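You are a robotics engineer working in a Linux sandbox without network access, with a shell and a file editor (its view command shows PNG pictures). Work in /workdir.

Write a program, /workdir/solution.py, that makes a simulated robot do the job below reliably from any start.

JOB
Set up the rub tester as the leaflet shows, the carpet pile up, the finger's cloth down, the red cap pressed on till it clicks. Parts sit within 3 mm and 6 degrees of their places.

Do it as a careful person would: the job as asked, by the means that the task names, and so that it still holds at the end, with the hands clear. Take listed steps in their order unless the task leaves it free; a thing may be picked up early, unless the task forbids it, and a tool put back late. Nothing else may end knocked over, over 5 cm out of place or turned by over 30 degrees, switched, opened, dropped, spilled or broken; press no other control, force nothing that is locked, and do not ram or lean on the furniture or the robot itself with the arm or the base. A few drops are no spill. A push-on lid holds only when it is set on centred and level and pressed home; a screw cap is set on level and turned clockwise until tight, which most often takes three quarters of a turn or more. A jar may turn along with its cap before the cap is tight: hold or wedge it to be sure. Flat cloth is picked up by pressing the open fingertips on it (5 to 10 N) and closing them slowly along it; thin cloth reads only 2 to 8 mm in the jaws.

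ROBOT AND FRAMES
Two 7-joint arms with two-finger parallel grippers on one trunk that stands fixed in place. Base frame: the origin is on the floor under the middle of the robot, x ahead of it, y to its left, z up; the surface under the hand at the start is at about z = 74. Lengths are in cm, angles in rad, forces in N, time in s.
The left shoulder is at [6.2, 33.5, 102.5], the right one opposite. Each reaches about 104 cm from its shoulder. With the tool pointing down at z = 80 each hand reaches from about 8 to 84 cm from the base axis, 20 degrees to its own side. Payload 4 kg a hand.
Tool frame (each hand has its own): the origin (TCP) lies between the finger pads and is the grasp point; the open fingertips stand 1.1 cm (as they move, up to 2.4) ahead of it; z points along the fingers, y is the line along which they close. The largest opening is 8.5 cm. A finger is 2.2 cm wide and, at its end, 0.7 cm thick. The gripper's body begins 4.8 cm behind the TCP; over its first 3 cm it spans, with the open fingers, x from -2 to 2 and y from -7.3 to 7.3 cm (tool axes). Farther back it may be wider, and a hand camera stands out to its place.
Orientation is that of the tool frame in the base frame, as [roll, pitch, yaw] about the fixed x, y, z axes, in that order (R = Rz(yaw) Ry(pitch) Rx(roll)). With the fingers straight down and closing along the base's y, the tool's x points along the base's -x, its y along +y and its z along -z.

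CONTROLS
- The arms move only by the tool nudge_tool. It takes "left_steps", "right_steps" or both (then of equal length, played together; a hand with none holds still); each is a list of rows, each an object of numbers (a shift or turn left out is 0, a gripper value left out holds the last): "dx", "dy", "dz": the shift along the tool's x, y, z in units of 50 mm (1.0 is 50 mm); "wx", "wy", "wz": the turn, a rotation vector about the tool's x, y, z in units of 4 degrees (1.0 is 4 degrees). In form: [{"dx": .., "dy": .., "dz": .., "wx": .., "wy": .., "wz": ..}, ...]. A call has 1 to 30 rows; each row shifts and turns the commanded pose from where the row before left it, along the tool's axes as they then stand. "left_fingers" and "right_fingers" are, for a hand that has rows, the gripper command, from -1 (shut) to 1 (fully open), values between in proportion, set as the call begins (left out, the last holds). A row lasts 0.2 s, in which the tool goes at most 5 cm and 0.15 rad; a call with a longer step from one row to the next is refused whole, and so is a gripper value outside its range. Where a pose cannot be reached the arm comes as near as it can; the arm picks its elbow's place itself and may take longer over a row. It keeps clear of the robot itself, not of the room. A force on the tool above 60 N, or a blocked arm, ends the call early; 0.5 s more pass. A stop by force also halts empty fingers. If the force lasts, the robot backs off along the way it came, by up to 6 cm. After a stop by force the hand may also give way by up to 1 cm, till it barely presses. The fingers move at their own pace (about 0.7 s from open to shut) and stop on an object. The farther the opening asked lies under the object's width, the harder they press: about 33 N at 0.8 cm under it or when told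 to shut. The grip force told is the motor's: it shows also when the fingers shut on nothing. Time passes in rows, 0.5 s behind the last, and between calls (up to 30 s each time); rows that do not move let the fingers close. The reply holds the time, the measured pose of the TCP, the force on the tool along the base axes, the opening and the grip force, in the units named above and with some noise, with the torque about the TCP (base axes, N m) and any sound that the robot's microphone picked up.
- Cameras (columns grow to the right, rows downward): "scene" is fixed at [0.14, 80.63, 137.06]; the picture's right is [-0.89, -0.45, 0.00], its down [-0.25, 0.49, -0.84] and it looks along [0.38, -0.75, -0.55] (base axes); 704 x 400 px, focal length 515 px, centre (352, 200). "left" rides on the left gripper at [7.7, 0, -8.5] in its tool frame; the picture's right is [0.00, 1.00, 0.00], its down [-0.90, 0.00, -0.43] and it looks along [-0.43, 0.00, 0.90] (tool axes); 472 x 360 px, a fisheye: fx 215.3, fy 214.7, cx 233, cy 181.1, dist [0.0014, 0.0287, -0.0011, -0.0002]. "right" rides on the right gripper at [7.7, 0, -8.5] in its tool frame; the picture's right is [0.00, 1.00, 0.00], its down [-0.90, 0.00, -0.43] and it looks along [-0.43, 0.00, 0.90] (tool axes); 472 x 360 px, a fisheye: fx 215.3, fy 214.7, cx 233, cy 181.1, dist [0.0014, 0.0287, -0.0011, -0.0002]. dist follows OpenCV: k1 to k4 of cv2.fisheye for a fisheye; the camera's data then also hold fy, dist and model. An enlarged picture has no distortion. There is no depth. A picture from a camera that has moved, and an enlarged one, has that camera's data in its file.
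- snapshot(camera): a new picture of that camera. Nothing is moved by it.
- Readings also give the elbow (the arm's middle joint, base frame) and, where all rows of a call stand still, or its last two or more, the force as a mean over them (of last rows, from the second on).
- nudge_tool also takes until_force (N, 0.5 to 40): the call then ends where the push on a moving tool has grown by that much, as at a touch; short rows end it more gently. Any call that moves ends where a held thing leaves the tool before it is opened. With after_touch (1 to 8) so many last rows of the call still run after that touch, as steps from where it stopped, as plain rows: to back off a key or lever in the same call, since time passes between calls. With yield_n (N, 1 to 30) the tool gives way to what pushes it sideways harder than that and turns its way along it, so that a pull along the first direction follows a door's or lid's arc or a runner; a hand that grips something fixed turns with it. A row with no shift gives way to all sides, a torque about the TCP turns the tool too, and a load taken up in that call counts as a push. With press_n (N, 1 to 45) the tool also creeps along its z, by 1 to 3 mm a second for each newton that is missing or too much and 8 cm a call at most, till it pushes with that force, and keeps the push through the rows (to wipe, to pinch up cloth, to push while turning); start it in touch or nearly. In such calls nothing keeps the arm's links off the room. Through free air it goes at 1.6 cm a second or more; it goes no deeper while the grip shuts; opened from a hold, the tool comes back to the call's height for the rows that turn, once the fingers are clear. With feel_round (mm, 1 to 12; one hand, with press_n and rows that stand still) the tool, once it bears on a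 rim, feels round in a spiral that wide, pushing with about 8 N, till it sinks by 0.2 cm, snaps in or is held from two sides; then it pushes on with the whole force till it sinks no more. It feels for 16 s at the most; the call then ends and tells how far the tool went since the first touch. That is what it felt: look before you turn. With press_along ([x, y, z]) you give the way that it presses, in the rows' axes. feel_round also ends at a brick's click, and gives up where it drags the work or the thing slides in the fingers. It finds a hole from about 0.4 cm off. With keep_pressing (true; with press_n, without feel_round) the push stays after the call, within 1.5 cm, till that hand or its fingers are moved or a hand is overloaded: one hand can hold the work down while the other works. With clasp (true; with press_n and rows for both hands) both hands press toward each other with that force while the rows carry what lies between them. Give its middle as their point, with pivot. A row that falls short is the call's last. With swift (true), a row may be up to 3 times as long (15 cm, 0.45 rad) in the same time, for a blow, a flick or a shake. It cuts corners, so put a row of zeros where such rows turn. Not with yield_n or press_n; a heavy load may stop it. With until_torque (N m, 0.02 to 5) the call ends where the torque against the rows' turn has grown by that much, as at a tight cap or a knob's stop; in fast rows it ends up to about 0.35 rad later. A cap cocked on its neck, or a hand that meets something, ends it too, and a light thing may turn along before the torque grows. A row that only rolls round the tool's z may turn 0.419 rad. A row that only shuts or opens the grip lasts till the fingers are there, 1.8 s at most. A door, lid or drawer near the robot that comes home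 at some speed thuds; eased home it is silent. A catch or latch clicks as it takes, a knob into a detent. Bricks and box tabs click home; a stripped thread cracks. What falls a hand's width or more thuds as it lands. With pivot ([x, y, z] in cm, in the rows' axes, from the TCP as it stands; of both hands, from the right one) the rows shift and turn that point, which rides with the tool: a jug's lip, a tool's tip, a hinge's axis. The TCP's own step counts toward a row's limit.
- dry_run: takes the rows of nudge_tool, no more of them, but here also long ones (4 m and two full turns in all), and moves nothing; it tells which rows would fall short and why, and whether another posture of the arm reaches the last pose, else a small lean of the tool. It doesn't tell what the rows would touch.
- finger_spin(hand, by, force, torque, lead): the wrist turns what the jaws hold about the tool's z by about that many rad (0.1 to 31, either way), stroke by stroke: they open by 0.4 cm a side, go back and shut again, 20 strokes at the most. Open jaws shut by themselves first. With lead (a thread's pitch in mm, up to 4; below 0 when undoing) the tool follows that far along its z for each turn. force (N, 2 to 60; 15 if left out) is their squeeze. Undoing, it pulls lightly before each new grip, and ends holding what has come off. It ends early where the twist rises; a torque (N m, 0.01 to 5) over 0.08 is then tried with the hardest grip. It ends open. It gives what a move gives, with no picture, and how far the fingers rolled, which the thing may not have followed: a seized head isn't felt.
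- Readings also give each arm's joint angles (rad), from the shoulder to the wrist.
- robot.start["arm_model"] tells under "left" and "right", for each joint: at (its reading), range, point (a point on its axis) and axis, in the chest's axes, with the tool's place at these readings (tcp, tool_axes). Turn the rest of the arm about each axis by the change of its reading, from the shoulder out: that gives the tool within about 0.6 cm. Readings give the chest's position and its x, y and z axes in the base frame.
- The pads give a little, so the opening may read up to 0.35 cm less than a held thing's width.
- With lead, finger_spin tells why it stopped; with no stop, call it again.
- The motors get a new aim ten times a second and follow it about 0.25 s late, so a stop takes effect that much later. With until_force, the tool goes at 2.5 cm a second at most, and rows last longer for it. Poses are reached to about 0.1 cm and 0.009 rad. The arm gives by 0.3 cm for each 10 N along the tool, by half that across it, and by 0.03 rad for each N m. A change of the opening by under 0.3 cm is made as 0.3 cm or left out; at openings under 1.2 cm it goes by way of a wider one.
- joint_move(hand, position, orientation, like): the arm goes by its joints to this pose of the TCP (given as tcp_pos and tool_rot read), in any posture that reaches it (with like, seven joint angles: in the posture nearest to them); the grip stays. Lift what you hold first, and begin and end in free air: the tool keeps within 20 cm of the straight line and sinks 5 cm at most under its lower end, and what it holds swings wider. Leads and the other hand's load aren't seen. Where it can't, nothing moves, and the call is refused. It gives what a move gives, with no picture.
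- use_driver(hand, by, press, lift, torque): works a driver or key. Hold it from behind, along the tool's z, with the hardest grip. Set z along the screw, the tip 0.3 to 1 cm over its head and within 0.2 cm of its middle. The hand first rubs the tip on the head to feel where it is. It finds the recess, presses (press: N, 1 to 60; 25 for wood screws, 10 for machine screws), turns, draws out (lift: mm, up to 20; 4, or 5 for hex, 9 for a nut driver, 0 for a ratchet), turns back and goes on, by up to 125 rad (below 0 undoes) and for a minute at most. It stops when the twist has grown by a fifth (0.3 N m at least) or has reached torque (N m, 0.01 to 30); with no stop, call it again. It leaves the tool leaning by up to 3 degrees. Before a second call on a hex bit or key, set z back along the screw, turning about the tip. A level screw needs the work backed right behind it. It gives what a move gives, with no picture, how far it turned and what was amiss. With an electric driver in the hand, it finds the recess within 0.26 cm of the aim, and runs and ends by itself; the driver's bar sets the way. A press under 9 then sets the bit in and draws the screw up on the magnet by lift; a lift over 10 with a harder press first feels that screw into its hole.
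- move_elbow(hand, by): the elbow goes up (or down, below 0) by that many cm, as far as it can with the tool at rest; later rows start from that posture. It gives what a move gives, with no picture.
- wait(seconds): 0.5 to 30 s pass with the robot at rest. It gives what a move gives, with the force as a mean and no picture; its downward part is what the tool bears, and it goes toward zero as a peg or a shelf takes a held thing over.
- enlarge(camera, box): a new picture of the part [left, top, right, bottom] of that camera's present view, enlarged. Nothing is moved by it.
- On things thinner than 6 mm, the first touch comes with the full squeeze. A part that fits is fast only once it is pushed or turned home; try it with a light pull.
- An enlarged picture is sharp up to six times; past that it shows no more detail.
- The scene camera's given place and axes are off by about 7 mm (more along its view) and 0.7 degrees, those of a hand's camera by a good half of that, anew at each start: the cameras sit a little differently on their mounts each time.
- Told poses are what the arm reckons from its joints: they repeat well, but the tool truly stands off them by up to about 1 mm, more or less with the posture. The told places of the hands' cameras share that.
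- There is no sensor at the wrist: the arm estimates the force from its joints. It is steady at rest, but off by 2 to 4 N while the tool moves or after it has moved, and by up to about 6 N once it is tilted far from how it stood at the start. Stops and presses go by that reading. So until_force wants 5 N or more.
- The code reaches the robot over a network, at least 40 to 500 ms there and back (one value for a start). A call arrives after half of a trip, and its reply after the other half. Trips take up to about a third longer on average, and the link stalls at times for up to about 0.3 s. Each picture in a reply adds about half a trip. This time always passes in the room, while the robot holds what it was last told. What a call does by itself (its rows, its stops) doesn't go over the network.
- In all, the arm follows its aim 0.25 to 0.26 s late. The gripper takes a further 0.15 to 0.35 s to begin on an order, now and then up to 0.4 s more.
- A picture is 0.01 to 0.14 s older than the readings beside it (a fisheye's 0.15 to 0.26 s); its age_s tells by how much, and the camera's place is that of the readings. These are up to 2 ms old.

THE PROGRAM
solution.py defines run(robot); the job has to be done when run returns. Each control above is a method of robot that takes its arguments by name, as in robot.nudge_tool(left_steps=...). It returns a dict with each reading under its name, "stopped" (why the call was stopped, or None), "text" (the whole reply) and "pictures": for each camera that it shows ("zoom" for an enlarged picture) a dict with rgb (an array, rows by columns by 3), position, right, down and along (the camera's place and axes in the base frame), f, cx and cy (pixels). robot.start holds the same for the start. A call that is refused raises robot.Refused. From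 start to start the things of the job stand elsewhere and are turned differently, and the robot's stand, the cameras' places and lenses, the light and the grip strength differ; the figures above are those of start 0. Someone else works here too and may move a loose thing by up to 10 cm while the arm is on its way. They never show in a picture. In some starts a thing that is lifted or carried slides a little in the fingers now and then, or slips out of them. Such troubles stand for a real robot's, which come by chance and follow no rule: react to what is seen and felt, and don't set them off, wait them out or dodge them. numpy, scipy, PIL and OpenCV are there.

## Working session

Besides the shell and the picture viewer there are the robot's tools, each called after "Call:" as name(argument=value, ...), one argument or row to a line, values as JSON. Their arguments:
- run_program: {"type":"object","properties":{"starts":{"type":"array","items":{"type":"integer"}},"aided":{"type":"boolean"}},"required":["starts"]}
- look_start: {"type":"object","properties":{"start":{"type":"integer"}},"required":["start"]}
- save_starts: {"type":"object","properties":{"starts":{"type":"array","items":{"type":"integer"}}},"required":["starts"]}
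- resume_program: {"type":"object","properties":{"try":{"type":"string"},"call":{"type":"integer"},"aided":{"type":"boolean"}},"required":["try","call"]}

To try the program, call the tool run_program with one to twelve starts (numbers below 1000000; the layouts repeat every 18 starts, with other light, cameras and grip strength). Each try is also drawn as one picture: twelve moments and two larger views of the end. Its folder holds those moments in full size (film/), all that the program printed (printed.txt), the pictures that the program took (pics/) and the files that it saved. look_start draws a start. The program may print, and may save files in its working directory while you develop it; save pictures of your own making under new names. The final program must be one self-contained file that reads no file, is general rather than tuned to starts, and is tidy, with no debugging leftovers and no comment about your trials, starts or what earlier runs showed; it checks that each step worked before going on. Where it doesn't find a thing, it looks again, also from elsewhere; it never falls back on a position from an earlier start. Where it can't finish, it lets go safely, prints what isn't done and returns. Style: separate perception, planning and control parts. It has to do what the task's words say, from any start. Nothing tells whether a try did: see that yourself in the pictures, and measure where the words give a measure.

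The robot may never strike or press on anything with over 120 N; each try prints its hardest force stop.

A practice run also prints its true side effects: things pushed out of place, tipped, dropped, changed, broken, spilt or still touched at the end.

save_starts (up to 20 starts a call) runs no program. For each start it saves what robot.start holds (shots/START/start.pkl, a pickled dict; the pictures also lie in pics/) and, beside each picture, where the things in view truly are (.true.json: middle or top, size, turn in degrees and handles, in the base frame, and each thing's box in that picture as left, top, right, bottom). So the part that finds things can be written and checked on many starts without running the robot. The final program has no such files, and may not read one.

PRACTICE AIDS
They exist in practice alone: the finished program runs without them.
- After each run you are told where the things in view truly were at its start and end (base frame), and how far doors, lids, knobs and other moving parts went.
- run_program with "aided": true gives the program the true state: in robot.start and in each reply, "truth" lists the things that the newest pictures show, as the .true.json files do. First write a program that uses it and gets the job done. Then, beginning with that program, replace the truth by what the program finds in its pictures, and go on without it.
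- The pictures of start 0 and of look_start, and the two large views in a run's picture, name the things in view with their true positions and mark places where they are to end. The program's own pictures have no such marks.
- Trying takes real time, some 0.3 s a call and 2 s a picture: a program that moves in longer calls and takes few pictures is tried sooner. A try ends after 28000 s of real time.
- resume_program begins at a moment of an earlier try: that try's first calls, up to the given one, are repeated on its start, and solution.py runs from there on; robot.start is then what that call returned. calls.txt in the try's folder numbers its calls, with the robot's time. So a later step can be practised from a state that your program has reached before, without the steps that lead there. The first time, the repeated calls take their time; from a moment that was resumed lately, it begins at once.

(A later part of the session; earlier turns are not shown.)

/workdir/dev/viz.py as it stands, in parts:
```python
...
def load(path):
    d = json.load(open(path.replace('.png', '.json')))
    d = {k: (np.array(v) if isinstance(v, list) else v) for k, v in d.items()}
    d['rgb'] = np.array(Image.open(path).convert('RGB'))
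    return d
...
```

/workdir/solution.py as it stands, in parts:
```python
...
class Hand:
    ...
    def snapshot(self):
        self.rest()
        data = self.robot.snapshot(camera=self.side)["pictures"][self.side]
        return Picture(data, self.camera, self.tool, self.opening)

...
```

Call:
run_program(
  starts=[70,71,72,73,74,75,76,77,78,79,80,81],
)

```text
start 70: the simulator could not run this start; take another

start 71: the program ran to its end; ended at 745 s after 505 calls; force stops 0; side effects: none; picture: runs/027_start71/film.png
truly, at the start (base frame, cm): purple carpet specimen middle [38.0, -11.6, 74.5], turned 159.0 degrees; hold-down frame middle [31.5, 4.3, 74.4], turned 124.0 degrees; crank block middle [39.4, 29.0, 76.1], turned -114.0 degrees; rubbing arm middle [31.5, 34.0, 74.5], turned -80.0 degrees; rubbing finger middle [39.3, 19.5, 77.8], turned -69.0 degrees; blue ring weight middle [44.0, 10.9, 75.1], turned -85.0 degrees; red retaining cap middle [47.0, 41.3, 75.2], turned -55.0 degrees; green tube plug middle [36.6, -25.3, 74.7], turned 179.0 degrees; yellow tube plug middle [44.6, -25.3, 74.7], turned 179.0 degrees; green tube plug middle [28.6, -25.3, 74.7], turned 179.0 degrees
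truly, at the end (base frame, cm): purple carpet specimen middle [53.5, 6.4, 77.5], turned -90.0 degrees; hold-down frame middle [53.5, 6.4, 78.4], turned -90.0 degrees; crank block middle [53.5, 27.5, 81.1], turned -90.0 degrees; rubbing arm middle [53.5, 19.0, 81.1], turned -90.0 degrees; rubbing finger middle [53.5, 9.1, 81.8], turned -71.0 degrees; blue ring weight middle [53.5, 9.1, 84.3], turned -19.0 degrees; red retaining cap middle [53.5, 29.3, 82.9], turned -112.0 degrees; leaflet middle [76.6, 18.5, 87.3], turned -88.0 degrees; blue tube plug middle [32.6, -43.3, 74.7], turned 179.0 degrees; blue tube plug middle [40.6, -43.3, 74.7], turned 179.0 degrees; green tube plug middle [36.6, -25.3, 74.7], turned 179.0 degrees; green tube plug middle [28.6, -25.3, 74.7], turned 179.0 degrees; yellow tube plug middle [44.6, -25.3, 74.7], turned 179.0 degrees
Setback: the cap isn't where it was seen
The rub tester is set up.

start 72: the simulator could not run this start; take another

start 73: the program ran to its end; ended at 672 s after 457 calls; force stops 0; side effects: none; picture: runs/027_start73/film.png
truly, at the start (base frame, cm): purple carpet specimen middle [44.2, -1.6, 74.5], turned 149.0 degrees; hold-down frame middle [43.1, 13.4, 74.4], turned -24.0 degrees; crank block middle [47.8, 43.7, 76.1], turned -102.0 degrees; rubbing arm middle [36.4, 39.7, 74.5], turned 97.0 degrees; rubbing finger middle [49.5, 26.7, 77.8], turned -114.0 degrees; blue ring weight middle [58.9, 41.2, 75.1], turned 72.0 degrees; red retaining cap middle [36.3, 24.8, 75.2], turned -177.0 degrees; green tube plug middle [33.6, -20.3, 74.7], turned 179.0 degrees; green tube plug middle [41.6, -20.3, 74.7], turned 179.0 degrees; yellow tube plug middle [49.6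, -20.3, 74.7], turned 179.0 degrees
truly, at the end (base frame, cm): purple carpet specimen middle [58.4, 11.4, 77.5], turned -90.0 degrees; hold-down frame middle [58.5, 11.4, 78.4], turned 90.0 degrees; crank block middle [58.5, 32.4, 81.1], turned -90.0 degrees; rubbing arm middle [58.5, 23.9, 81.1], turned -90.0 degrees; rubbing finger middle [58.5, 14.1, 81.8], turned -62.0 degrees; blue ring weight middle [58.5, 14.1, 84.3], turned 58.0 degrees; red retaining cap middle [58.5, 34.2, 82.9], turned -159.0 degrees; leaflet middle [81.5, 17.3, 87.3], turned -90.0 degrees; blue tube plug middle [37.6, -38.3, 74.7], turned 179.0 degrees; blue tube plug middle [45.6, -38.3, 74.7], turned 179.0 degrees; green tube plug middle [33.6, -20.3, 74.7], turned 179.0 degrees; green tube plug middle [41.6, -20.3, 74.7], turned 179.0 degrees; yellow tube plug middle [49.6, -20.3, 74.7], turned 179.0 degrees
The rub tester is set up.

start 74: the simulator could not run this start; take another

start 75: the program ran to its end; ended at 596 s after 394 calls; force stops 0; side effects: none; picture: runs/027_start75/film.png
truly, at the start (base frame, cm): purple carpet specimen middle [54.1, -3.0, 74.5], turned -16.0 degrees; hold-down frame middle [39.5, 14.2, 74.4], turned -7.0 degrees; crank block middle [40.7, 43.5, 76.1], turned -26.0 degrees; rubbing arm middle [32.3, 32.9, 74.5], turned -89.0 degrees; rubbing finger middle [41.7, 21.3, 77.8], turned -89.0 degrees; blue ring weight middle [57.7, 52.1, 75.1], turned 71.0 degrees; red retaining cap middle [45.7, 22.3, 75.2], turned -153.0 degrees; green tube plug middle [33.6, -15.3, 74.7], turned 179.0 degrees; green tube plug middle [41.6, -15.3, 74.7], turned 179.0 degrees; yellow tube plug middle [49.6, -15.3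, 74.7], turned 179.0 degrees
truly, at the end (base frame, cm): purple carpet specimen middle [58.6, 16.4, 77.5], turned 90.0 degrees; hold-down frame middle [58.5, 16.4, 78.4], turned 90.0 degrees; crank block middle [58.4, 37.4, 81.1], turned -89.0 degrees; rubbing arm middle [58.4, 29.0, 81.1], turned -89.0 degrees; rubbing finger middle [58.5, 19.0, 81.8], turned -81.0 degrees; blue ring weight middle [58.5, 19.0, 84.3], turned 38.0 degrees; red retaining cap middle [58.4, 39.2, 82.9], turned -97.0 degrees; leaflet middle [79.5, 21.8, 87.3], turned -84.0 degrees; blue tube plug middle [37.6, -33.3, 74.7], turned 179.0 degrees; blue tube plug middle [45.6, -33.3, 74.7], turned 179.0 degrees; green tube plug middle [33.6, -15.3, 74.7], turned 179.0 degrees; green tube plug middle [41.6, -15.3, 74.7], turned 179.0 degrees; yellow tube plug middle [49.6, -15.3, 74.7], turned 179.0 degrees
The rub tester is set up.

start 76: the program ran to its end; ended at 640 s after 434 calls; force stops 0; side effects: none; picture: runs/027_start76/film.png
truly, at the start (base frame, cm): purple carpet specimen middle [38.2, 11.8, 74.5], turned 116.0 degrees; hold-down frame middle [40.8, -8.5, 74.4], turned -154.0 degrees; crank block middle [53.4, 38.2, 76.1], turned -78.0 degrees; rubbing arm middle [32.1, 45.1, 74.5], turned 79.0 degrees; rubbing finger middle [38.4, 26.5, 77.8], turned -103.0 degrees; blue ring weight middle [28.9, 14.9, 75.1], turned -89.0 degrees; red retaining cap middle [29.1, 5.6, 75.2], turned 109.0 degrees; green tube plug middle [36.6, -25.3, 74.7], turned 179.0 degrees; yellow tube plug middle [44.6, -25.3, 74.7], turned 179.0 degrees; green tube plug middle [28.6, -25.3, 74.7], turned 179.0 degrees; leaflet middle [75.8, 3.3, 87.3], turned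 -87.0 degrees
truly, at the end (base frame, cm): purple carpet specimen middle [53.5, 6.5, 77.5], turned 90.0 degrees; hold-down frame middle [53.5, 6.5, 78.4], turned -90.0 degrees; crank block middle [53.5, 27.5, 81.1], turned -90.0 degrees; rubbing arm middle [53.5, 19.0, 81.1], turned -90.0 degrees; rubbing finger middle [53.5, 9.1, 81.8], turned -119.0 degrees; blue ring weight middle [53.5, 9.1, 84.3], turned -74.0 degrees; red retaining cap middle [53.5, 29.3, 82.9], turned 150.0 degrees; leaflet middle [75.8, 3.3, 87.3], turned -87.0 degrees; blue tube plug middle [32.6, -43.3, 74.7], turned 179.0 degrees; blue tube plug middle [40.6, -43.3, 74.7], turned 179.0 degrees; green tube plug middle [36.6, -25.3, 74.7], turned 179.0 degrees; green tube plug middle [28.6, -25.3, 74.7], turned 179.0 degrees; yellow tube plug middle [44.6, -25.3, 74.7], turned 179.0 degrees
The rub tester is set up.

start 77: the program ran to its end; ended at 2933 s after 1261 calls; force stops 0; side effects: none; picture: runs/027_start77/film.png
truly, at the start (base frame, cm): purple carpet specimen middle [63.2, -11.8, 74.5], turned -60.0 degrees; hold-down frame middle [47.3, -1.3, 74.4], turned -121.0 degrees; crank block middle [56.3, 36.5, 76.1], turned -68.0 degrees; rubbing arm middle [43.7, 31.9, 74.5], turned -91.0 degrees; rubbing finger middle [58.2, 11.0, 77.8], turned -77.0 degrees; blue ring weight middle [58.6, 16.9, 75.1], turned -100.0 degrees; red retaining cap middle [49.1, 30.8, 75.2], turned 139.0 degrees; green tube plug middle [43.6, -25.3, 74.7], turned 179.0 degrees
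truly, at the end (base frame, cm): purple carpet specimen middle [68.5, 6.4, 77.5], turned -90.0 degrees; hold-down frame middle [68.6, 6.5, 78.4], turned -90.0 degrees; crank block middle [68.5, 27.6, 82.7], turned -88.0 degrees; rubbing arm middle [68.5, 19.1, 81.4], turned -90.0 degrees; rubbing finger middle [68.5, 9.4, 81.8], turned -78.0 degrees; blue ring weight middle [68.5, 9.4, 84.3], turned 10.0 degrees; red retaining cap middle [68.4, 29.1, 84.7], turned 153.0 degrees; leaflet middle [88.3, 7.9, 87.3], turned -90.0 degrees; blue tube plug middle [47.6, -43.3, 74.7], turned 179.0 degrees; green tube plug middle [43.6, -25.3, 74.7], turned 179.0 degrees; green tube plug middle [51.6, -25.3, 74.7], turned 179.0 degrees; blue tube plug middle [55.6, -43.3, 74.7], turned 179.0 degrees; yellow tube plug middle [59.6, -25.3, 74.7], turned 179.0 degrees
Setback: the tester doesn't look complete
Setback: the arm is out of place, but locked in by the cap
Setback: the arm is out of place, but locked in by the cap
Setback: the arm is out of place, but locked in by the cap
Setback: the arm is out of place, but locked in by the cap
Setback: the arm is out of place, but locked in by the cap
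Setback: the arm is out of place, but locked in by the cap
Setback: the arm is out of place, but locked in by the cap
Setback: the arm is out of place, but locked in by the cap
Setback: the arm is out of place, but locked in by the cap
Setback: the arm is out of place, but locked in by the cap
Setback: the arm is out of place, but locked in by the cap
Setback: the arm is out of place, but locked in by the cap
Setback: the arm is out of place, but locked in by the cap
Setback: the arm is out of place, but locked in by the cap
Setback: the arm is out of place, but locked in by the cap
Setback: the arm is out of place, but locked in by the cap
Setback: the arm is out of place, but locked in by the cap
Setback: the arm is out of place, but locked in by the cap
Setback: the arm is out of place, but locked in by the cap
Not done. Still to be fitted: arm

start 78: the simulator could not run this start; take another

start 79: the program ran to its end; ended at 830 s after 474 calls; force stops 0; side effects: none; picture: runs/027_start79/film.png
truly, at the start (base frame, cm): purple carpet specimen middle [56.5, -8.1, 74.5], turned -56.0 degrees; hold-down frame middle [40.2, -5.8, 74.4], turned 93.0 degrees; crank block middle [54.4, 39.0, 76.1], turned -22.0 degrees; rubbing arm middle [40.5, 22.4, 74.5], turned 105.0 degrees; rubbing finger middle [50.8, 30.6, 77.8], turned -55.0 degrees; blue ring weight middle [50.6, 10.5, 75.1], turned 149.0 degrees; red retaining cap middle [44.5, 39.9, 75.2], turned 178.0 degrees; green tube plug middle [38.6, -25.3, 74.7], turned 179.0 degrees; green tube plug middle [46.6, -25.3, 74.7], turned 179.0 degrees; yellow tube plug middle [54.6, -25.3, 74.7], turned 179.0 degrees
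truly, at the end (base frame, cm): purple carpet specimen middle [63.5, 6.4, 77.5], turned 90.0 degrees; hold-down frame middle [63.5, 6.5, 78.4], turned 90.0 degrees; crank block middle [63.5, 27.5, 81.1], turned -90.0 degrees; rubbing arm middle [63.5, 19.0, 81.1], turned -90.0 degrees; rubbing finger middle [63.5, 9.1, 81.8], turned -80.0 degrees; blue ring weight middle [63.5, 9.1, 84.3], turned 147.0 degrees; red retaining cap middle [63.5, 29.3, 82.9], turned 160.0 degrees; leaflet middle [89.8, 16.3, 87.3], turned -86.0 degrees; blue tube plug middle [42.6, -43.3, 74.7], turned 179.0 degrees; green tube plug middle [38.6, -25.3, 74.7], turned 179.0 degrees; blue tube plug middle [50.6, -43.3, 74.7], turned 179.0 degrees; green tube plug middle [46.6, -25.3, 74.7], turned 179.0 degrees; yellow tube plug middle [54.6, -25.3, 74.7], turned 179.0 degrees
Setback: the frame isn't where it was seen
The rub tester is set up.

start 80: the simulator could not run this start; take another

start 81: the simulator could not run this start; take another
```

```bash
cd /workdir; ls runs | grep 027; ls -la runs/027_start70 2>/dev/null | head; free -m; df -h /workdir /tmp | cat; python3 dev/sum2.py 027; grep -n "" runs/027_start77/notes.txt | cut -c1-170 | sed -n '/plan block/,/SETBACK/p' | grep -v "follow\|neighbours" | head -90
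```

```text
027_start70
027_start71
027_start72
027_start73
027_start74
027_start75
027_start76
027_start77
027_start78
027_start79
027_start80
027_start81
total 140
drwxr-xr-x   4 agent agent   4096 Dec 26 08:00 .
drwxr-xr-x 123 agent agent   4096 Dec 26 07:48 ..
drwxr-xr-x   2 agent agent   4096 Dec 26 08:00 .link
-rw-r--r--   1 agent agent  16043 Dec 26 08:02 fits.pkl
-rw-r--r--   1 agent agent    663 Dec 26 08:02 notes.txt
drwxr-xr-x   2 agent agent   4096 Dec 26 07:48 pics
-rw-r--r--   1 agent agent      0 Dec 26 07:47 printed.txt
-rw-r--r--   1 agent agent 106384 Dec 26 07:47 solution.py
               total        used        free      shared  buff/cache   available
Mem:            3984         367        3427          13         428        3617
Swap:              0           0           0
Filesystem      Size  Used Avail Use% Mounted on
/dev/vda        252G  5.4G   76G   7% /
/dev/vda        252G  5.4G   76G   7% /
== 027_start70 
== 027_start71 #216>arm seat g0 l15/15 #284!cap isn't where it was seen cap@(-8,-11,1.1) 
  END #505 cpu 145.79
== 027_start72 
== 027_start73 
  END #457 cpu 127.11
== 027_start74 
== 027_start75 #191>arm seat g0 l15/15 
  END #394 cpu 131.21
== 027_start76 
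  END #434 cpu 128.36
== 027_start77 #358 down 2.41 #377 down 2.39 #378 the left tool went since the first touch: [-0.05, 0.07, -2.3 felt 0.08 #462 final 1 #462!tester doesn't look complete arm@(8,0,7.4)^(0.2,0,1) #504!arm is out of place, but locked in by cap arm@(8,0,7.4)^(0.1,0,1) #545!arm is out of place, but locked in by cap arm@(8,0,7.4)^(0.2,-0.1,1) #587!arm is out of place, but locked in by cap arm@(8,0,7.4)^(0.2,0,1) arm@(8,0,7.3)^(0.2,0,1) arm@(8,0,7.4)^(0.2,0,1) arm@(8,0,7.3)^(0.2,0,1) arm@(8,0,7.3)^(0.2,0,1) arm@(8,0,7.3)^(0.1,0,1) arm@(8,0,7.3)^(0.2,-0.1,1) arm@(8,0,7.3)^(0.1,0,1) arm@(8,0,7.3)^(0.2,0,1) arm@(8,0,7.3)^(0.2,0,1) arm@(8,0,7.3)^(0.2,0,1) arm@(8,0,7.4)^(0.2,0,1) arm@(8,0,7.3)^(0.2,0,1) arm@(8,0,7.3)^(0.1,0,1) arm@(8,0,7.4)^(0.2,-0.1,1) arm@(8,0,7.4)^(0.1,0,1) 
  END #1261 cpu 546.16
== 027_start79 #106!frame isn't where it was seen fra@(37,-20,0.5) 
  END #474 cpu 154.10
== 027_start80 
== 027_start81 
55:#149 plan block seat grip 0 at [-0.   0.   2.6] lean [0, 0] open 5.0
61:#167 grip 2.79 [0.015 0.003 0.026] [2.10 0.30 -0.30]
63:#172 held block 0.97 21/32 [0.002 0.006 0.047] [-0.000 0.007 -0.000]
64:#172   measure tester 0.70 [0.053 -0.028 -0.001] [0.000 0.000 0.001]
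66:#176 held block 0.98 20/31 [-0.009 0.002 0.014] [-0.000 -0.001 -0.000]
67:#176   measure tester 0.65 [0.003 -0.017 -0.003] [0.000 0.000 -0.000]
68:#188 down [-0.02 0.07 0.08] [2.40 0.20 -0.90]    
69:#196 centred [0.01 0.01 0.10] [1.90 -0.50 -2.00]
70:#203   measure tester 0.89 [-0.011 0.012 -0.022] [0.000 0.000 0.001]
71:#203   measure block 0.94 [-0.37 0.00 5.02] [0.000 0.000 -0.004]
72:#203 fitted block {fra 150/150/378 0.99, car 88/88/384 0.00}
73:#204 plan arm seat grip 0 at [-1.5  0.   2.5] lean [0, 0] open 3.9
79:#226 grip 3.00 [0.015 0.009 0.037] [1.10 -1.90 -1.20]
81:#232 held arm 0.99 57/49 [0.01 0.01 0.09] [0.000 0.005 -0.000]
82:#232   measure tester 0.98 [-0.023 -0.043 -0.004] [0.000 0.000 -0.000]
83:#232   measure block 0.00 [-0.37 0.00 5.02] [0.000 0.000 -0.004]
85:#236 held arm 0.97 57/50 [0.012 0.002 0.047] [0.000 -0.001 -0.000]
86:#236   measure tester 1.00 [0.000 0.039 -0.002] [0.000 0.000 -0.000]
87:#236   measure block 0.00 [-0.37 0.00 5.02] [0.000 0.000 -0.004]
88:#246 down [0.06 -0.04 0.10] [1.40 -0.40 -1.10]   
89:#248 centred [-0.02 0.00 0.19] [1.00 -0.60 -3.10]
90:#256   measure tester 0.99 [-0.003 0.001 0.005] [0.000 0.000 -0.000]
91:#256   measure arm 1.00 [8.10 -0.04 6.60] [0.000 0.000 -0.001]
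92:#256 fitted arm {fra 192/206/378 1.00, blo 0/2/105 1.00, car 24/26/384 0.00}
93:#257 plan cap seat grip 0 at [-0.  0.  3.] lean [0, 0] open 4.6
99:#279 grip 2.36 [0.031 -0.004 -0.044] [0.00 1.20 -2.50]
101:#284 held cap 1.00 8/7 [0.009 0.004 -0.007] [0.000 -0.003 0.000]
102:#284   measure tester 0.83 [-0.15 -0.02 0.00] [0.000 0.000 -0.001]
103:#284   measure arm 1.00 [8.24 -0.02 6.60] [0.000 0.000 0.001]
105:#288 held cap 1.00 7/7 [-0.001 0.001 -0.018] [0.000 -0.005 0.000]
106:#288   measure tester 0.63 [-0.08 -0.09 -0.00] [0.000 0.000 0.000]
107:#288   measure arm 1.00 [8.29 0.03 6.60] [0.000 0.000 -0.001]
108:#298 down [0.04 -0.03 0.07] [-0.10 -0.80 0.10]   
109:#299 TEXT heard: snap
110:#300 pressed [0.08 -0.04 -0.56] [1.70 -2.10 0.70]    snap 
111:#307 centred [-0.05 -0.20 -0.55] [4.10 -13.80 -3.00]
112:#314   measure tester 0.81 [-0.02 0.09 -0.01] [0.000 0.000 0.001]
113:#314   measure cap 1.00 [-1.99 -0.10 7.61] [0.000 0.000 -0.001]
114:#314 fitted cap {fra 60/77/378 0.95, blo 0/0/105 0.00, car 2/6/384 0.00, arm 192/197/364 0.70}
115:#315 plan finger seat grip 0 at [-0.   0.   6.4] lean [0, 0] open 3.8
121:#337 grip 1.56 [0.03 -0.07 0.03] [0.70 0.10 1.30]
123:#343 held finger 0.98 12/20 [0.02 -0.00 0.08] [-0.004 -0.006 -0.000]
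124:#343   measure tester 0.92 [-0.09 0.03 0.01] [0.000 0.000 -0.000]
125:#343   measure arm 0.94 [8.24 0.09 6.60] [0.000 0.000 0.017]
127:#347 held finger 0.98 11/18 [0.005 -0.001 -0.006] [-0.001 -0.000 -0.000]
128:#347   measure tester 0.91 [-0.016 0.008 -0.005] [0.000 0.000 -0.000]
129:#347   measure arm 0.93 [8.23 0.08 6.60] [0.000 0.000 0.018]
130:#358 down [0.04 -0.04 2.41] [1.30 -1.00 -0.10]    
132:#363 held finger 0.98 11/20 [-0.033 -0.007 0.005] [-0.003 0.019 0.000]
133:#363   measure tester 0.91 [-0.007 -0.042 0.000] [0.000 0.000 0.001]
134:#363   measure arm 0.92 [8.26 0.06 6.60] [0.000 0.000 0.019]
136:#367 held finger 0.98 11/19 [0.001 0.001 -0.001] [-0.000 -0.000 -0.000]
137:#367   measure tester 0.90 [0.046 0.027 -0.004] [0.000 0.000 -0.000]
138:#367   measure arm 0.92 [8.23 0.05 6.60] [0.000 0.000 0.019]
139:#377 down [0.01 -0.03 2.39] [-0.30 -0.30 1.00]   
140:#378 TEXT the left tool went since the first touch: [-0.05, 0.07, -2.31] | stopped in row 5 (left hand): it sank and bears again, or is held from two sides; the comma
141:#379 felt round [-0.13 0.04 0.08] [1.70 1.00 -0.30]
142:#387 centred [-0.04 -0.05 0.13] [1.40 0.30 -1.20]
143:#394   measure tester 0.88 [-0.024 -0.016 0.004] [0.000 0.000 -0.000]
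144:#394   measure finger 0.98 [18.06 -0.01 4.00] [0.000 0.000 -0.001]
145:#394 fitted finger {fra 293/306/378 1.00, cap 0/0/32 0.00, car 68/78/384 0.00, blo 0/0/105 0.00, arm 223/302/413 0.85}
146:#395 plan weight seat grip 0 at [-0.   0.   2.6] lean [0, 0] open 6.8
152:#416 grip 4.52 [0.048 -0.026 0.029] [2.20 -0.50 -1.90]
154:#423 held weight 0.96 18/16 [0.020 0.006 0.005] [-0.000 0.016 0.000]
155:#423   measure tester 0.93 [-0.003 -0.000 -0.010] [0.000 0.000 -0.000]
156:#423   measure finger 0.00 [18.06 -0.01 4.00] [0.000 0.000 -0.001]
158:#427 held weight 0.94 17/16 [0.003 0.001 -0.004] [-0.000 0.001 0.000]
159:#427   measure tester 0.93 [-0.004 0.007 0.006] [0.000 0.000 0.000]
160:#427   measure finger 0.00 [18.06 -0.01 4.00] [0.000 0.000 -0.001]
161:#438 down [-0.010 -0.020 0.018] [-0.10 -1.10 -3.60]    
162:#446 centred [0.043 0.018 0.028] [1.50 -0.30 -4.60]
163:#453   measure tester 0.91 [0.001 -0.012 0.006] [0.000 0.000 -0.000]
164:#453   measure weight 1.00 [17.96 0.04 9.19] [0.000 0.000 -0.002]
165:#453 fitted weight {fin 2/4/12 0.00, fra 209/232/378 0.96, cap 0/0/32 0.00, car 12/14/384 0.00, blo 0/0/105 0.00, arm 197/258/413 0.87}
166:#462   measure tester 0.88 [0.32 0.00 0.01] [0.000 0.000 0.001]
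167:#462   measure frame 0.94 [20.49 0.05 4.08] [0.000 0.000 -0.001] {car 102/128/384 0.00}
168:#462   measure arm 0.96 [8.12 0.11 6.60] [0.000 0.000 -0.039] {blo 0/0/105 0.00}
169:#462   measure cap 0.84 [-1.95 -0.26 7.60] [0.000 0.000 -0.001]
170:#462   measure weight 0.99 [17.65 0.02 9.23] [0.000 0.000 -0.000] {fin 4/12/12 0.76}
171:#462 final 1
172:#462 SETBACK the tester doesn't look complete [64.46 13.44 91.97] 
```

View /workdir/runs/027_start77/film.png

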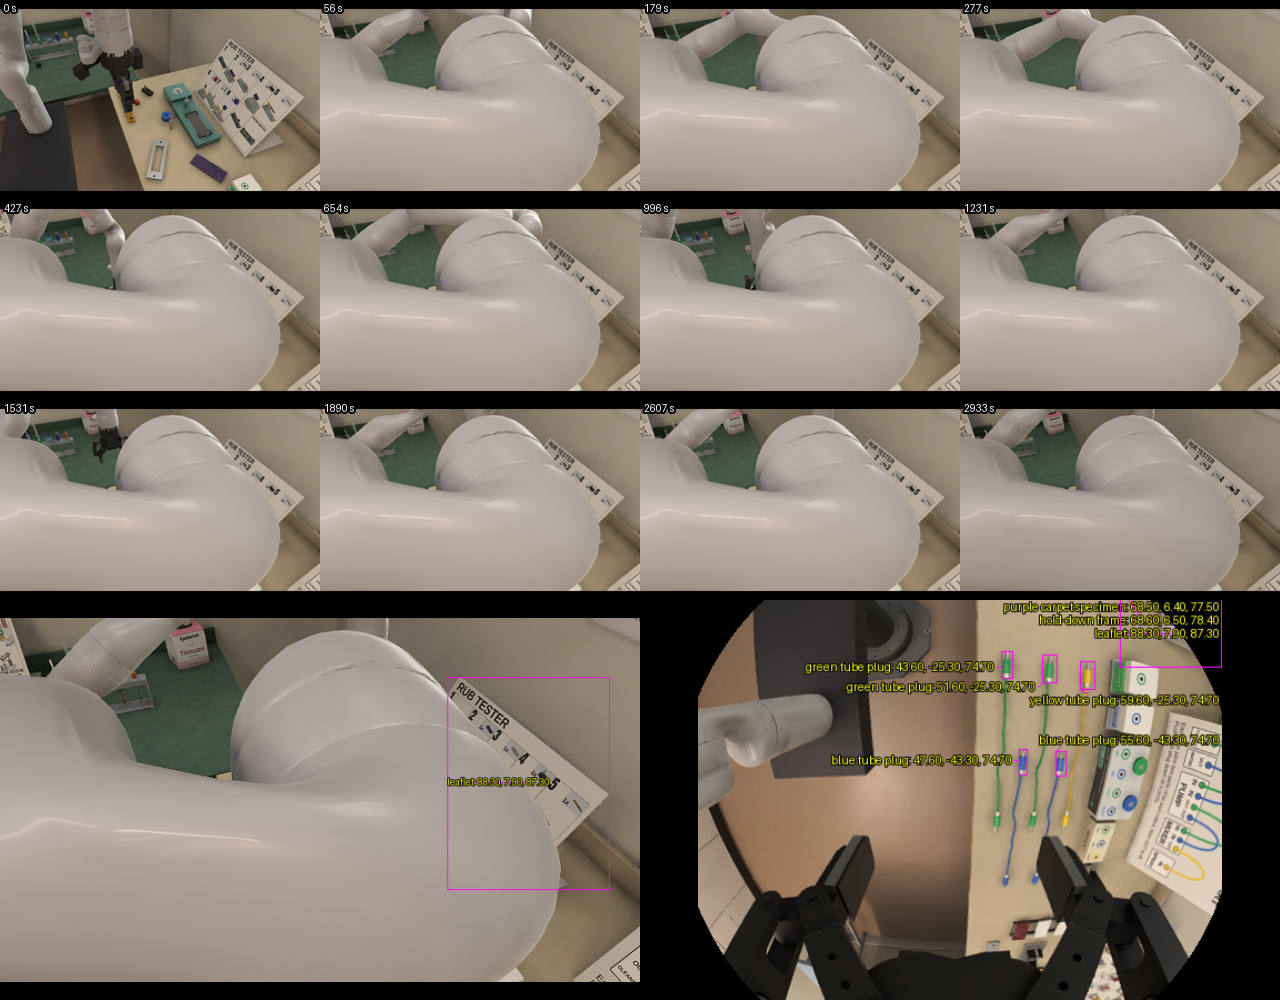

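```bash
cd /workdir; cat dev/show.py; cat runs/027_start70/notes.txt | cut -c1-150 | tail -5; for s in 70 72 74 78 80 81; do echo $s $(ls runs/027_start$s/pics | wc -l) $(tail -1 runs/027_start$s/notes.txt | cut -c1-80) $(stat -c %y runs/027_start$s/notes.txt | cut -c12-19); done; python3 - <<'EOF'
import pickle,numpy as np
log=pickle.load(open('/workdir/runs/027_start77/log.pkl','rb'))
for i in range(288,318):
    n,k,r=log[i]
    print(i,n,{a:b for a,b in k.items() if 'steps' not in a}, r.get('left_tcp_pos'), r.get('left_wrist_force'), r.get('left_opening'), r.get('stopped') and r['stopped'][:30], r.get('heard',''))
EOF
```

```text
# show.py run call [call...] : overlays of the scene model on the pictures
exec(open('/workdir/dev/lib.py').read())
d = glob.glob('/workdir/runs/'+sys.argv[1]+'*')[0] if not os.path.isdir('/workdir/runs/'+sys.argv[1]) else '/workdir/runs/'+sys.argv[1]
log = load_log(d); ims = []
scale = float(os.environ.get('S', 1.5))
for c in map(int, sys.argv[2:]):
    pics, bodies = state_at(d, c, log)
    for p in pics:
        im = overlay(p, p.camera.mount, [] if os.environ.get('RAW') else list(bodies.values()), scale=scale)
        cv2.putText(im, str(c), (5, 20), 0, 0.7, (255, 255, 0), 2); ims.append(im)
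sheet(ims, int(os.environ.get('C', 2)), '/workdir/pics/a.png')
#43    at [35.29 -5.34 0.40] [0.00 0.00 1.00]
#43 locate frame 0.93 365/423
#43    at [32.05 -22.38 0.45] [0.00 0.00 1.00]
#43 locate block 0.98 59/117
#43    at [-11.68 -9.34 0.80] [0.00 0.00 1.00]
70 38 #43 at [-11.68 -9.34 0.80] [0.00 0.00 1.00] 08:02:35
72 38 #44 at [-7.34 -14.37 0.80] [0.00 0.00 1.00] 08:02:42
74 38 #32 tester 0.94 0.94 [63.52 26.90 73.91] 07:48:19
78 30
80 38 #43 at [-1.85 -13.30 2.56] [0.00 0.00 1.00] 08:07:27
81 38 #45 at [-16.14 -14.45 0.80] [0.00 0.00 1.00] 08:07:09
288 enlarge {'camera': 'left', 'box': [115, 116, 349, 350]} None None None None 
289 nudge_tool {} [68.3, 29.34, 86.38] [0.8, -1.0, -1.2] 2.36 None 
290 wait {'seconds': 0.5} [68.33, 29.34, 86.42] [0.8, -1.0, -1.3] 2.36 None 
291 wait {'seconds': 0.5} [68.33, 29.34, 86.42] [0.8, -1.0, -1.2] 2.36 None 
292 nudge_tool {} [68.33, 29.34, 86.43] [1.9, -0.8, 0.7] 2.36 None 
293 wait {'seconds': 0.5} [68.33, 29.34, 86.42] [2.0, -0.9, 0.5] 2.36 None 
294 nudge_tool {} [68.41, 29.31, 86.42] [1.3, -0.3, -1.0] 2.36 None 
295 wait {'seconds': 0.5} [68.4, 29.34, 86.44] [1.3, -0.5, -1.7] 2.36 None 
296 nudge_tool {} [68.4, 29.33, 86.45] [1.3, -0.6, -1.1] 2.36 None 
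297 nudge_tool {'until_force': 10} [68.38, 29.32, 84.61] [-0.3, -1.0, 0.5] 2.36 stopped in row 11 (left hand): 
298 wait {'seconds': 0.5} [68.4, 29.31, 84.61] [-0.1, -0.8, 0.1] 2.36 None 
299 nudge_tool {'until_force': 30} [68.45, 29.29, 83.98] [-0.2, -0.6, 1.2] 2.32 stopped in row 16 (left hand): snap
300 wait {'seconds': 0.5} [68.44, 29.3, 83.98] [1.7, -2.1, 0.7] 2.32 None 
301 nudge_tool {} [68.34, 29.29, 83.98] [5.3, -5.1, -1.0] 2.32 None 
302 wait {'seconds': 0.5} [68.34, 29.29, 83.98] [5.4, -5.1, -1.1] 2.32 None 
303 nudge_tool {} [68.33, 29.3, 83.98] [4.6, -7.1, -0.8] 2.32 None 
304 wait {'seconds': 0.5} [68.33, 29.3, 83.98] [4.8, -7.2, -0.6] 2.32 None 
305 nudge_tool {} [68.32, 29.31, 83.99] [5.8, -9.7, -3.5] 2.32 None 
306 wait {'seconds': 0.5} [68.31, 29.31, 83.99] [5.7, -10.0, -2.9] 2.32 None 
307 nudge_tool {} [68.27, 29.33, 83.99] [4.1, -13.8, -3.0] 2.32 None 
308 nudge_tool {'left_fingers': -0.24705882352941178} [68.28, 29.31, 83.99] [-0.1, -1.6, -1.1] 3.19 None 
309 wait {'seconds': 0.5} [68.28, 29.31, 83.99] [-0.1, -1.7, -1.2] 3.19 None 
310 nudge_tool {} [68.19, 30.25, 88.08] [1.3, 0.6, -1.5] 3.19 None 
311 nudge_tool {} [68.23, 30.24, 90.0] [0.4, 0.5, -0.4] 3.19 None 
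312 nudge_tool {'left_fingers': 1.0} [68.25, 30.25, 90.01] [-0.6, 0.6, -0.8] 8.51 None 
313 wait {'seconds': 0.5} [68.25, 30.25, 90.01] [-0.7, 0.6, -0.7] 8.51 None 
314 enlarge {'camera': 'left', 'box': [125, 119, 343, 337]} None None None None 
315 dry_run {} None None None None 
316 nudge_tool {'left_fingers': -0.10588235294117643} [58.06, 11.13, 88.28] [-0.7, 0.7, 1.0] 3.76 None 
317 wait {'seconds': 0.5} [58.04, 11.11, 88.18] [-0.2, -0.2, 0.3] 3.76 None tail: cannot open 'runs/027_start78/notes.txt' for reading: No such file or directory
stat: cannot statx 'runs/027_start78/notes.txt': No such file or directory
```

```bash
cd /workdir; dmesg 2>/dev/null | tail -5; S=0.8 C=3 python3 dev/show.py 027_start77 284 288 314 343 394 462
```

```text
(no output)
```

View /workdir/pics/a.png

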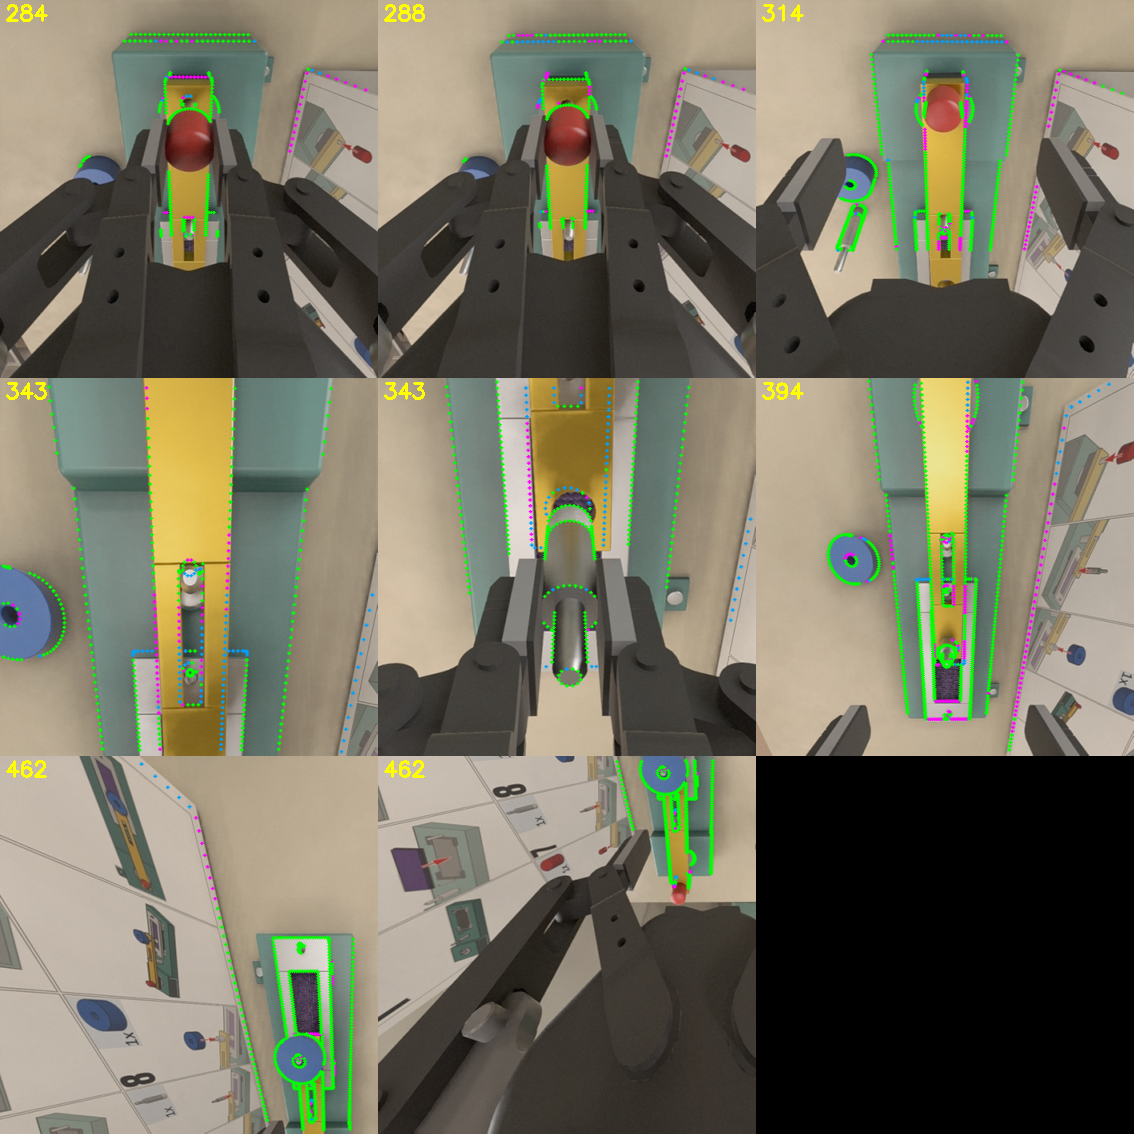

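```bash
cd /workdir; python3 - <<'EOF'
import pickle,numpy as np
log=pickle.load(open('/workdir/runs/027_start77/log.pkl','rb'))
for i in range(299,313):
    n,k,r=log[i]
    print(i,n,[ [round(v,3) for v in s.values()] for s in k.get('left_steps',[])][:2], len(k.get('left_steps',[])), r.get('left_tool_rot'), r.get('left_ft_torque'))
calls=[(log[i][0],log[i][1]) for i in range(301,312)]
open('/workdir/solution.py','w').write(f'''
CALLS={calls!r}
def run(robot):
    def show(tag):
        r=robot.snapshot(camera="scene"); r2=robot.snapshot(camera="left")
        t={{x.get("name"):x for x in r["truth"]+r2["truth"]}}
        print(tag,[(n[:9],x.get("middle")) for n,x in t.items() if any(w in n for w in ("block","cap","rubbing arm"))])
    show("start")
    for i,(n,k) in enumerate(CALLS):
        r=getattr(robot,n)(**k)
        if n!="wait": show(str(301+i)+" "+str(r["left_tcp_pos"])+str(r["left_wrist_force"]))
''')
EOF
grep -n "" runs/027_start77/calls.txt | sed -n '298,304p' | cut -c1-120
```

```text
299 nudge_tool [[-0.0, 0.0, 0.037, -0.0, -0.0, 0.0], [-0.0, 0.0, 0.037, -0.0, -0.0, 0.0]] 16 [3.14, -0.007, 1.572] [0.0, 0.13, -0.03]
300 wait [] 0 [3.138, -0.007, 1.572] [-0.01, 0.08, -0.03]
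301 nudge_tool [[0.045, -0.024, -0.01, 0.052, 0.024, 0.028]] 1 [3.138, -0.005, 1.573] [0.12, 0.14, 0.01]
302 wait [] 0 [3.138, -0.005, 1.573] [0.14, 0.15, 0.02]
303 nudge_tool [[0.047, -0.004, -0.01, 0.052, 0.053, 0.042]] 1 [3.14, -0.007, 1.571] [-0.05, 0.11, -0.03]
304 wait [] 0 [3.14, -0.007, 1.571] [-0.05, 0.14, -0.05]
305 nudge_tool [[0.045, -0.002, -0.01, 0.024, 0.024, 0.014]] 1 [-3.138, -0.007, 1.565] [-0.05, 0.14, -0.03]
306 wait [] 0 [-3.136, -0.007, 1.565] [-0.05, 0.11, -0.05]
307 nudge_tool [[0.043, 0.001, -0.008, -0.078, 0.024, -0.072]] 1 [3.141, -0.004, 1.568] [0.23, 0.0, -0.07]
308 nudge_tool [[0.0, 0.0, 0.0, -0.0, -0.0, 0.0], [0.0, 0.0, 0.0, -0.0, -0.0, 0.0]] 4 [-3.141, -0.005, 1.569] [0.23, -0.15, -0.11]
309 wait [] 0 [-3.141, -0.005, 1.569] [0.22, -0.12, -0.11]
310 nudge_tool [[0.0, 0.0, -0.16, -0.0, 0.0, 0.0], [0.0, 0.0, -0.16, -0.0, 0.0, 0.0]] 5 [-3.138, -0.016, 1.569] [-0.04, 0.11, -0.12]
311 nudge_tool [[0.006, -0.001, -0.382, -0.0, -0.0, -0.0]] 1 [-3.136, -0.016, 1.569] [-0.03, 0.15, -0.05]
312 nudge_tool [[0.002, -0.008, 0.002, -0.029, -0.0, 0.0]] 1 [-3.136, -0.016, 1.576] [-0.03, -0.01, -0.1]
298:298 569.2 s wait
299:299 573.6 s nudge_tool
300:300 575.3 s wait
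301:301 576.8 s nudge_tool
302:302 578.5 s wait
303:303 579.9 s nudge_tool
304:304 581.5 s wait
```

Call:
resume_program(
  try="027_start77",
  call=300,
  aided=true,
)

```text
start 77: the program ran to its end; ended at 605 s after 27 calls; force stops 0; side effects: none; picture: runs/028_start77/film.png
truly, at the start (base frame, cm): purple carpet specimen middle [63.2, -11.8, 74.5], turned -60.0 degrees; hold-down frame middle [47.3, -1.3, 74.4], turned -121.0 degrees; crank block middle [56.3, 36.5, 76.1], turned -68.0 degrees; rubbing arm middle [43.7, 31.9, 74.5], turned -91.0 degrees; rubbing finger middle [58.2, 11.0, 77.8], turned -77.0 degrees; blue ring weight middle [58.6, 16.9, 75.1], turned -100.0 degrees; red retaining cap middle [49.1, 30.8, 75.2], turned 139.0 degrees; green tube plug middle [43.6, -25.3, 74.7], turned 179.0 degrees
truly, at the end (base frame, cm): purple carpet specimen middle [68.5, 6.4, 77.5], turned -90.0 degrees; hold-down frame middle [68.5, 6.5, 78.4], turned -90.0 degrees; crank block middle [68.4, 27.5, 81.1], turned -88.0 degrees; rubbing arm middle [68.5, 18.9, 81.1], turned -89.0 degrees; blue ring weight middle [58.6, 16.9, 75.1], turned -100.0 degrees; red retaining cap middle [68.4, 29.3, 82.9], turned 152.0 degrees; leaflet middle [88.3, 7.9, 87.3], turned -90.0 degrees; blue tube plug middle [47.6, -43.3, 74.7], turned 179.0 degrees; green tube plug middle [43.6, -25.3, 74.7], turned 179.0 degrees; green tube plug middle [51.6, -25.3, 74.7], turned 179.0 degrees; blue tube plug middle [55.6, -43.3, 74.7], turned 179.0 degrees; yellow tube plug middle [59.6, -25.3, 74.7], turned 179.0 degrees
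start [('crank blo', None), ('rubbing a', None), ('red retai', None)]
301 [68.36, 29.3, 83.99][4.5, -3.3, -0.8] [('crank blo', None), ('rubbing a', None), ('red retai', None)]
303 [68.35, 29.3, 83.99][4.3, -6.5, -1.0] [('crank blo', None), ('rubbing a', None), ('red retai', None)]
305 [68.34, 29.31, 84.0][4.1, -9.8, -4.2] [('crank blo', None), ('rubbing a', None), ('red retai', None)]
307 [68.31, 29.32, 84.01][2.6, -10.6, -3.3] [('crank blo', None), ('rubbing a', None), ('red retai', None)]
308 [68.32, 29.29, 84.0][0.7, 0.3, -1.3] [('crank blo', None), ('rubbing a', None), ('red retai', None)]
310 [68.2, 30.23, 88.15][0.4, -0.1, -2.2] [('crank blo', None), ('rubbing a', None), ('red retai', None)]
311 [68.22, 30.19, 89.95][1.4, -1.4, -1.1] [('crank blo', None), ('rubbing a', None), ('red retai', None)]
```

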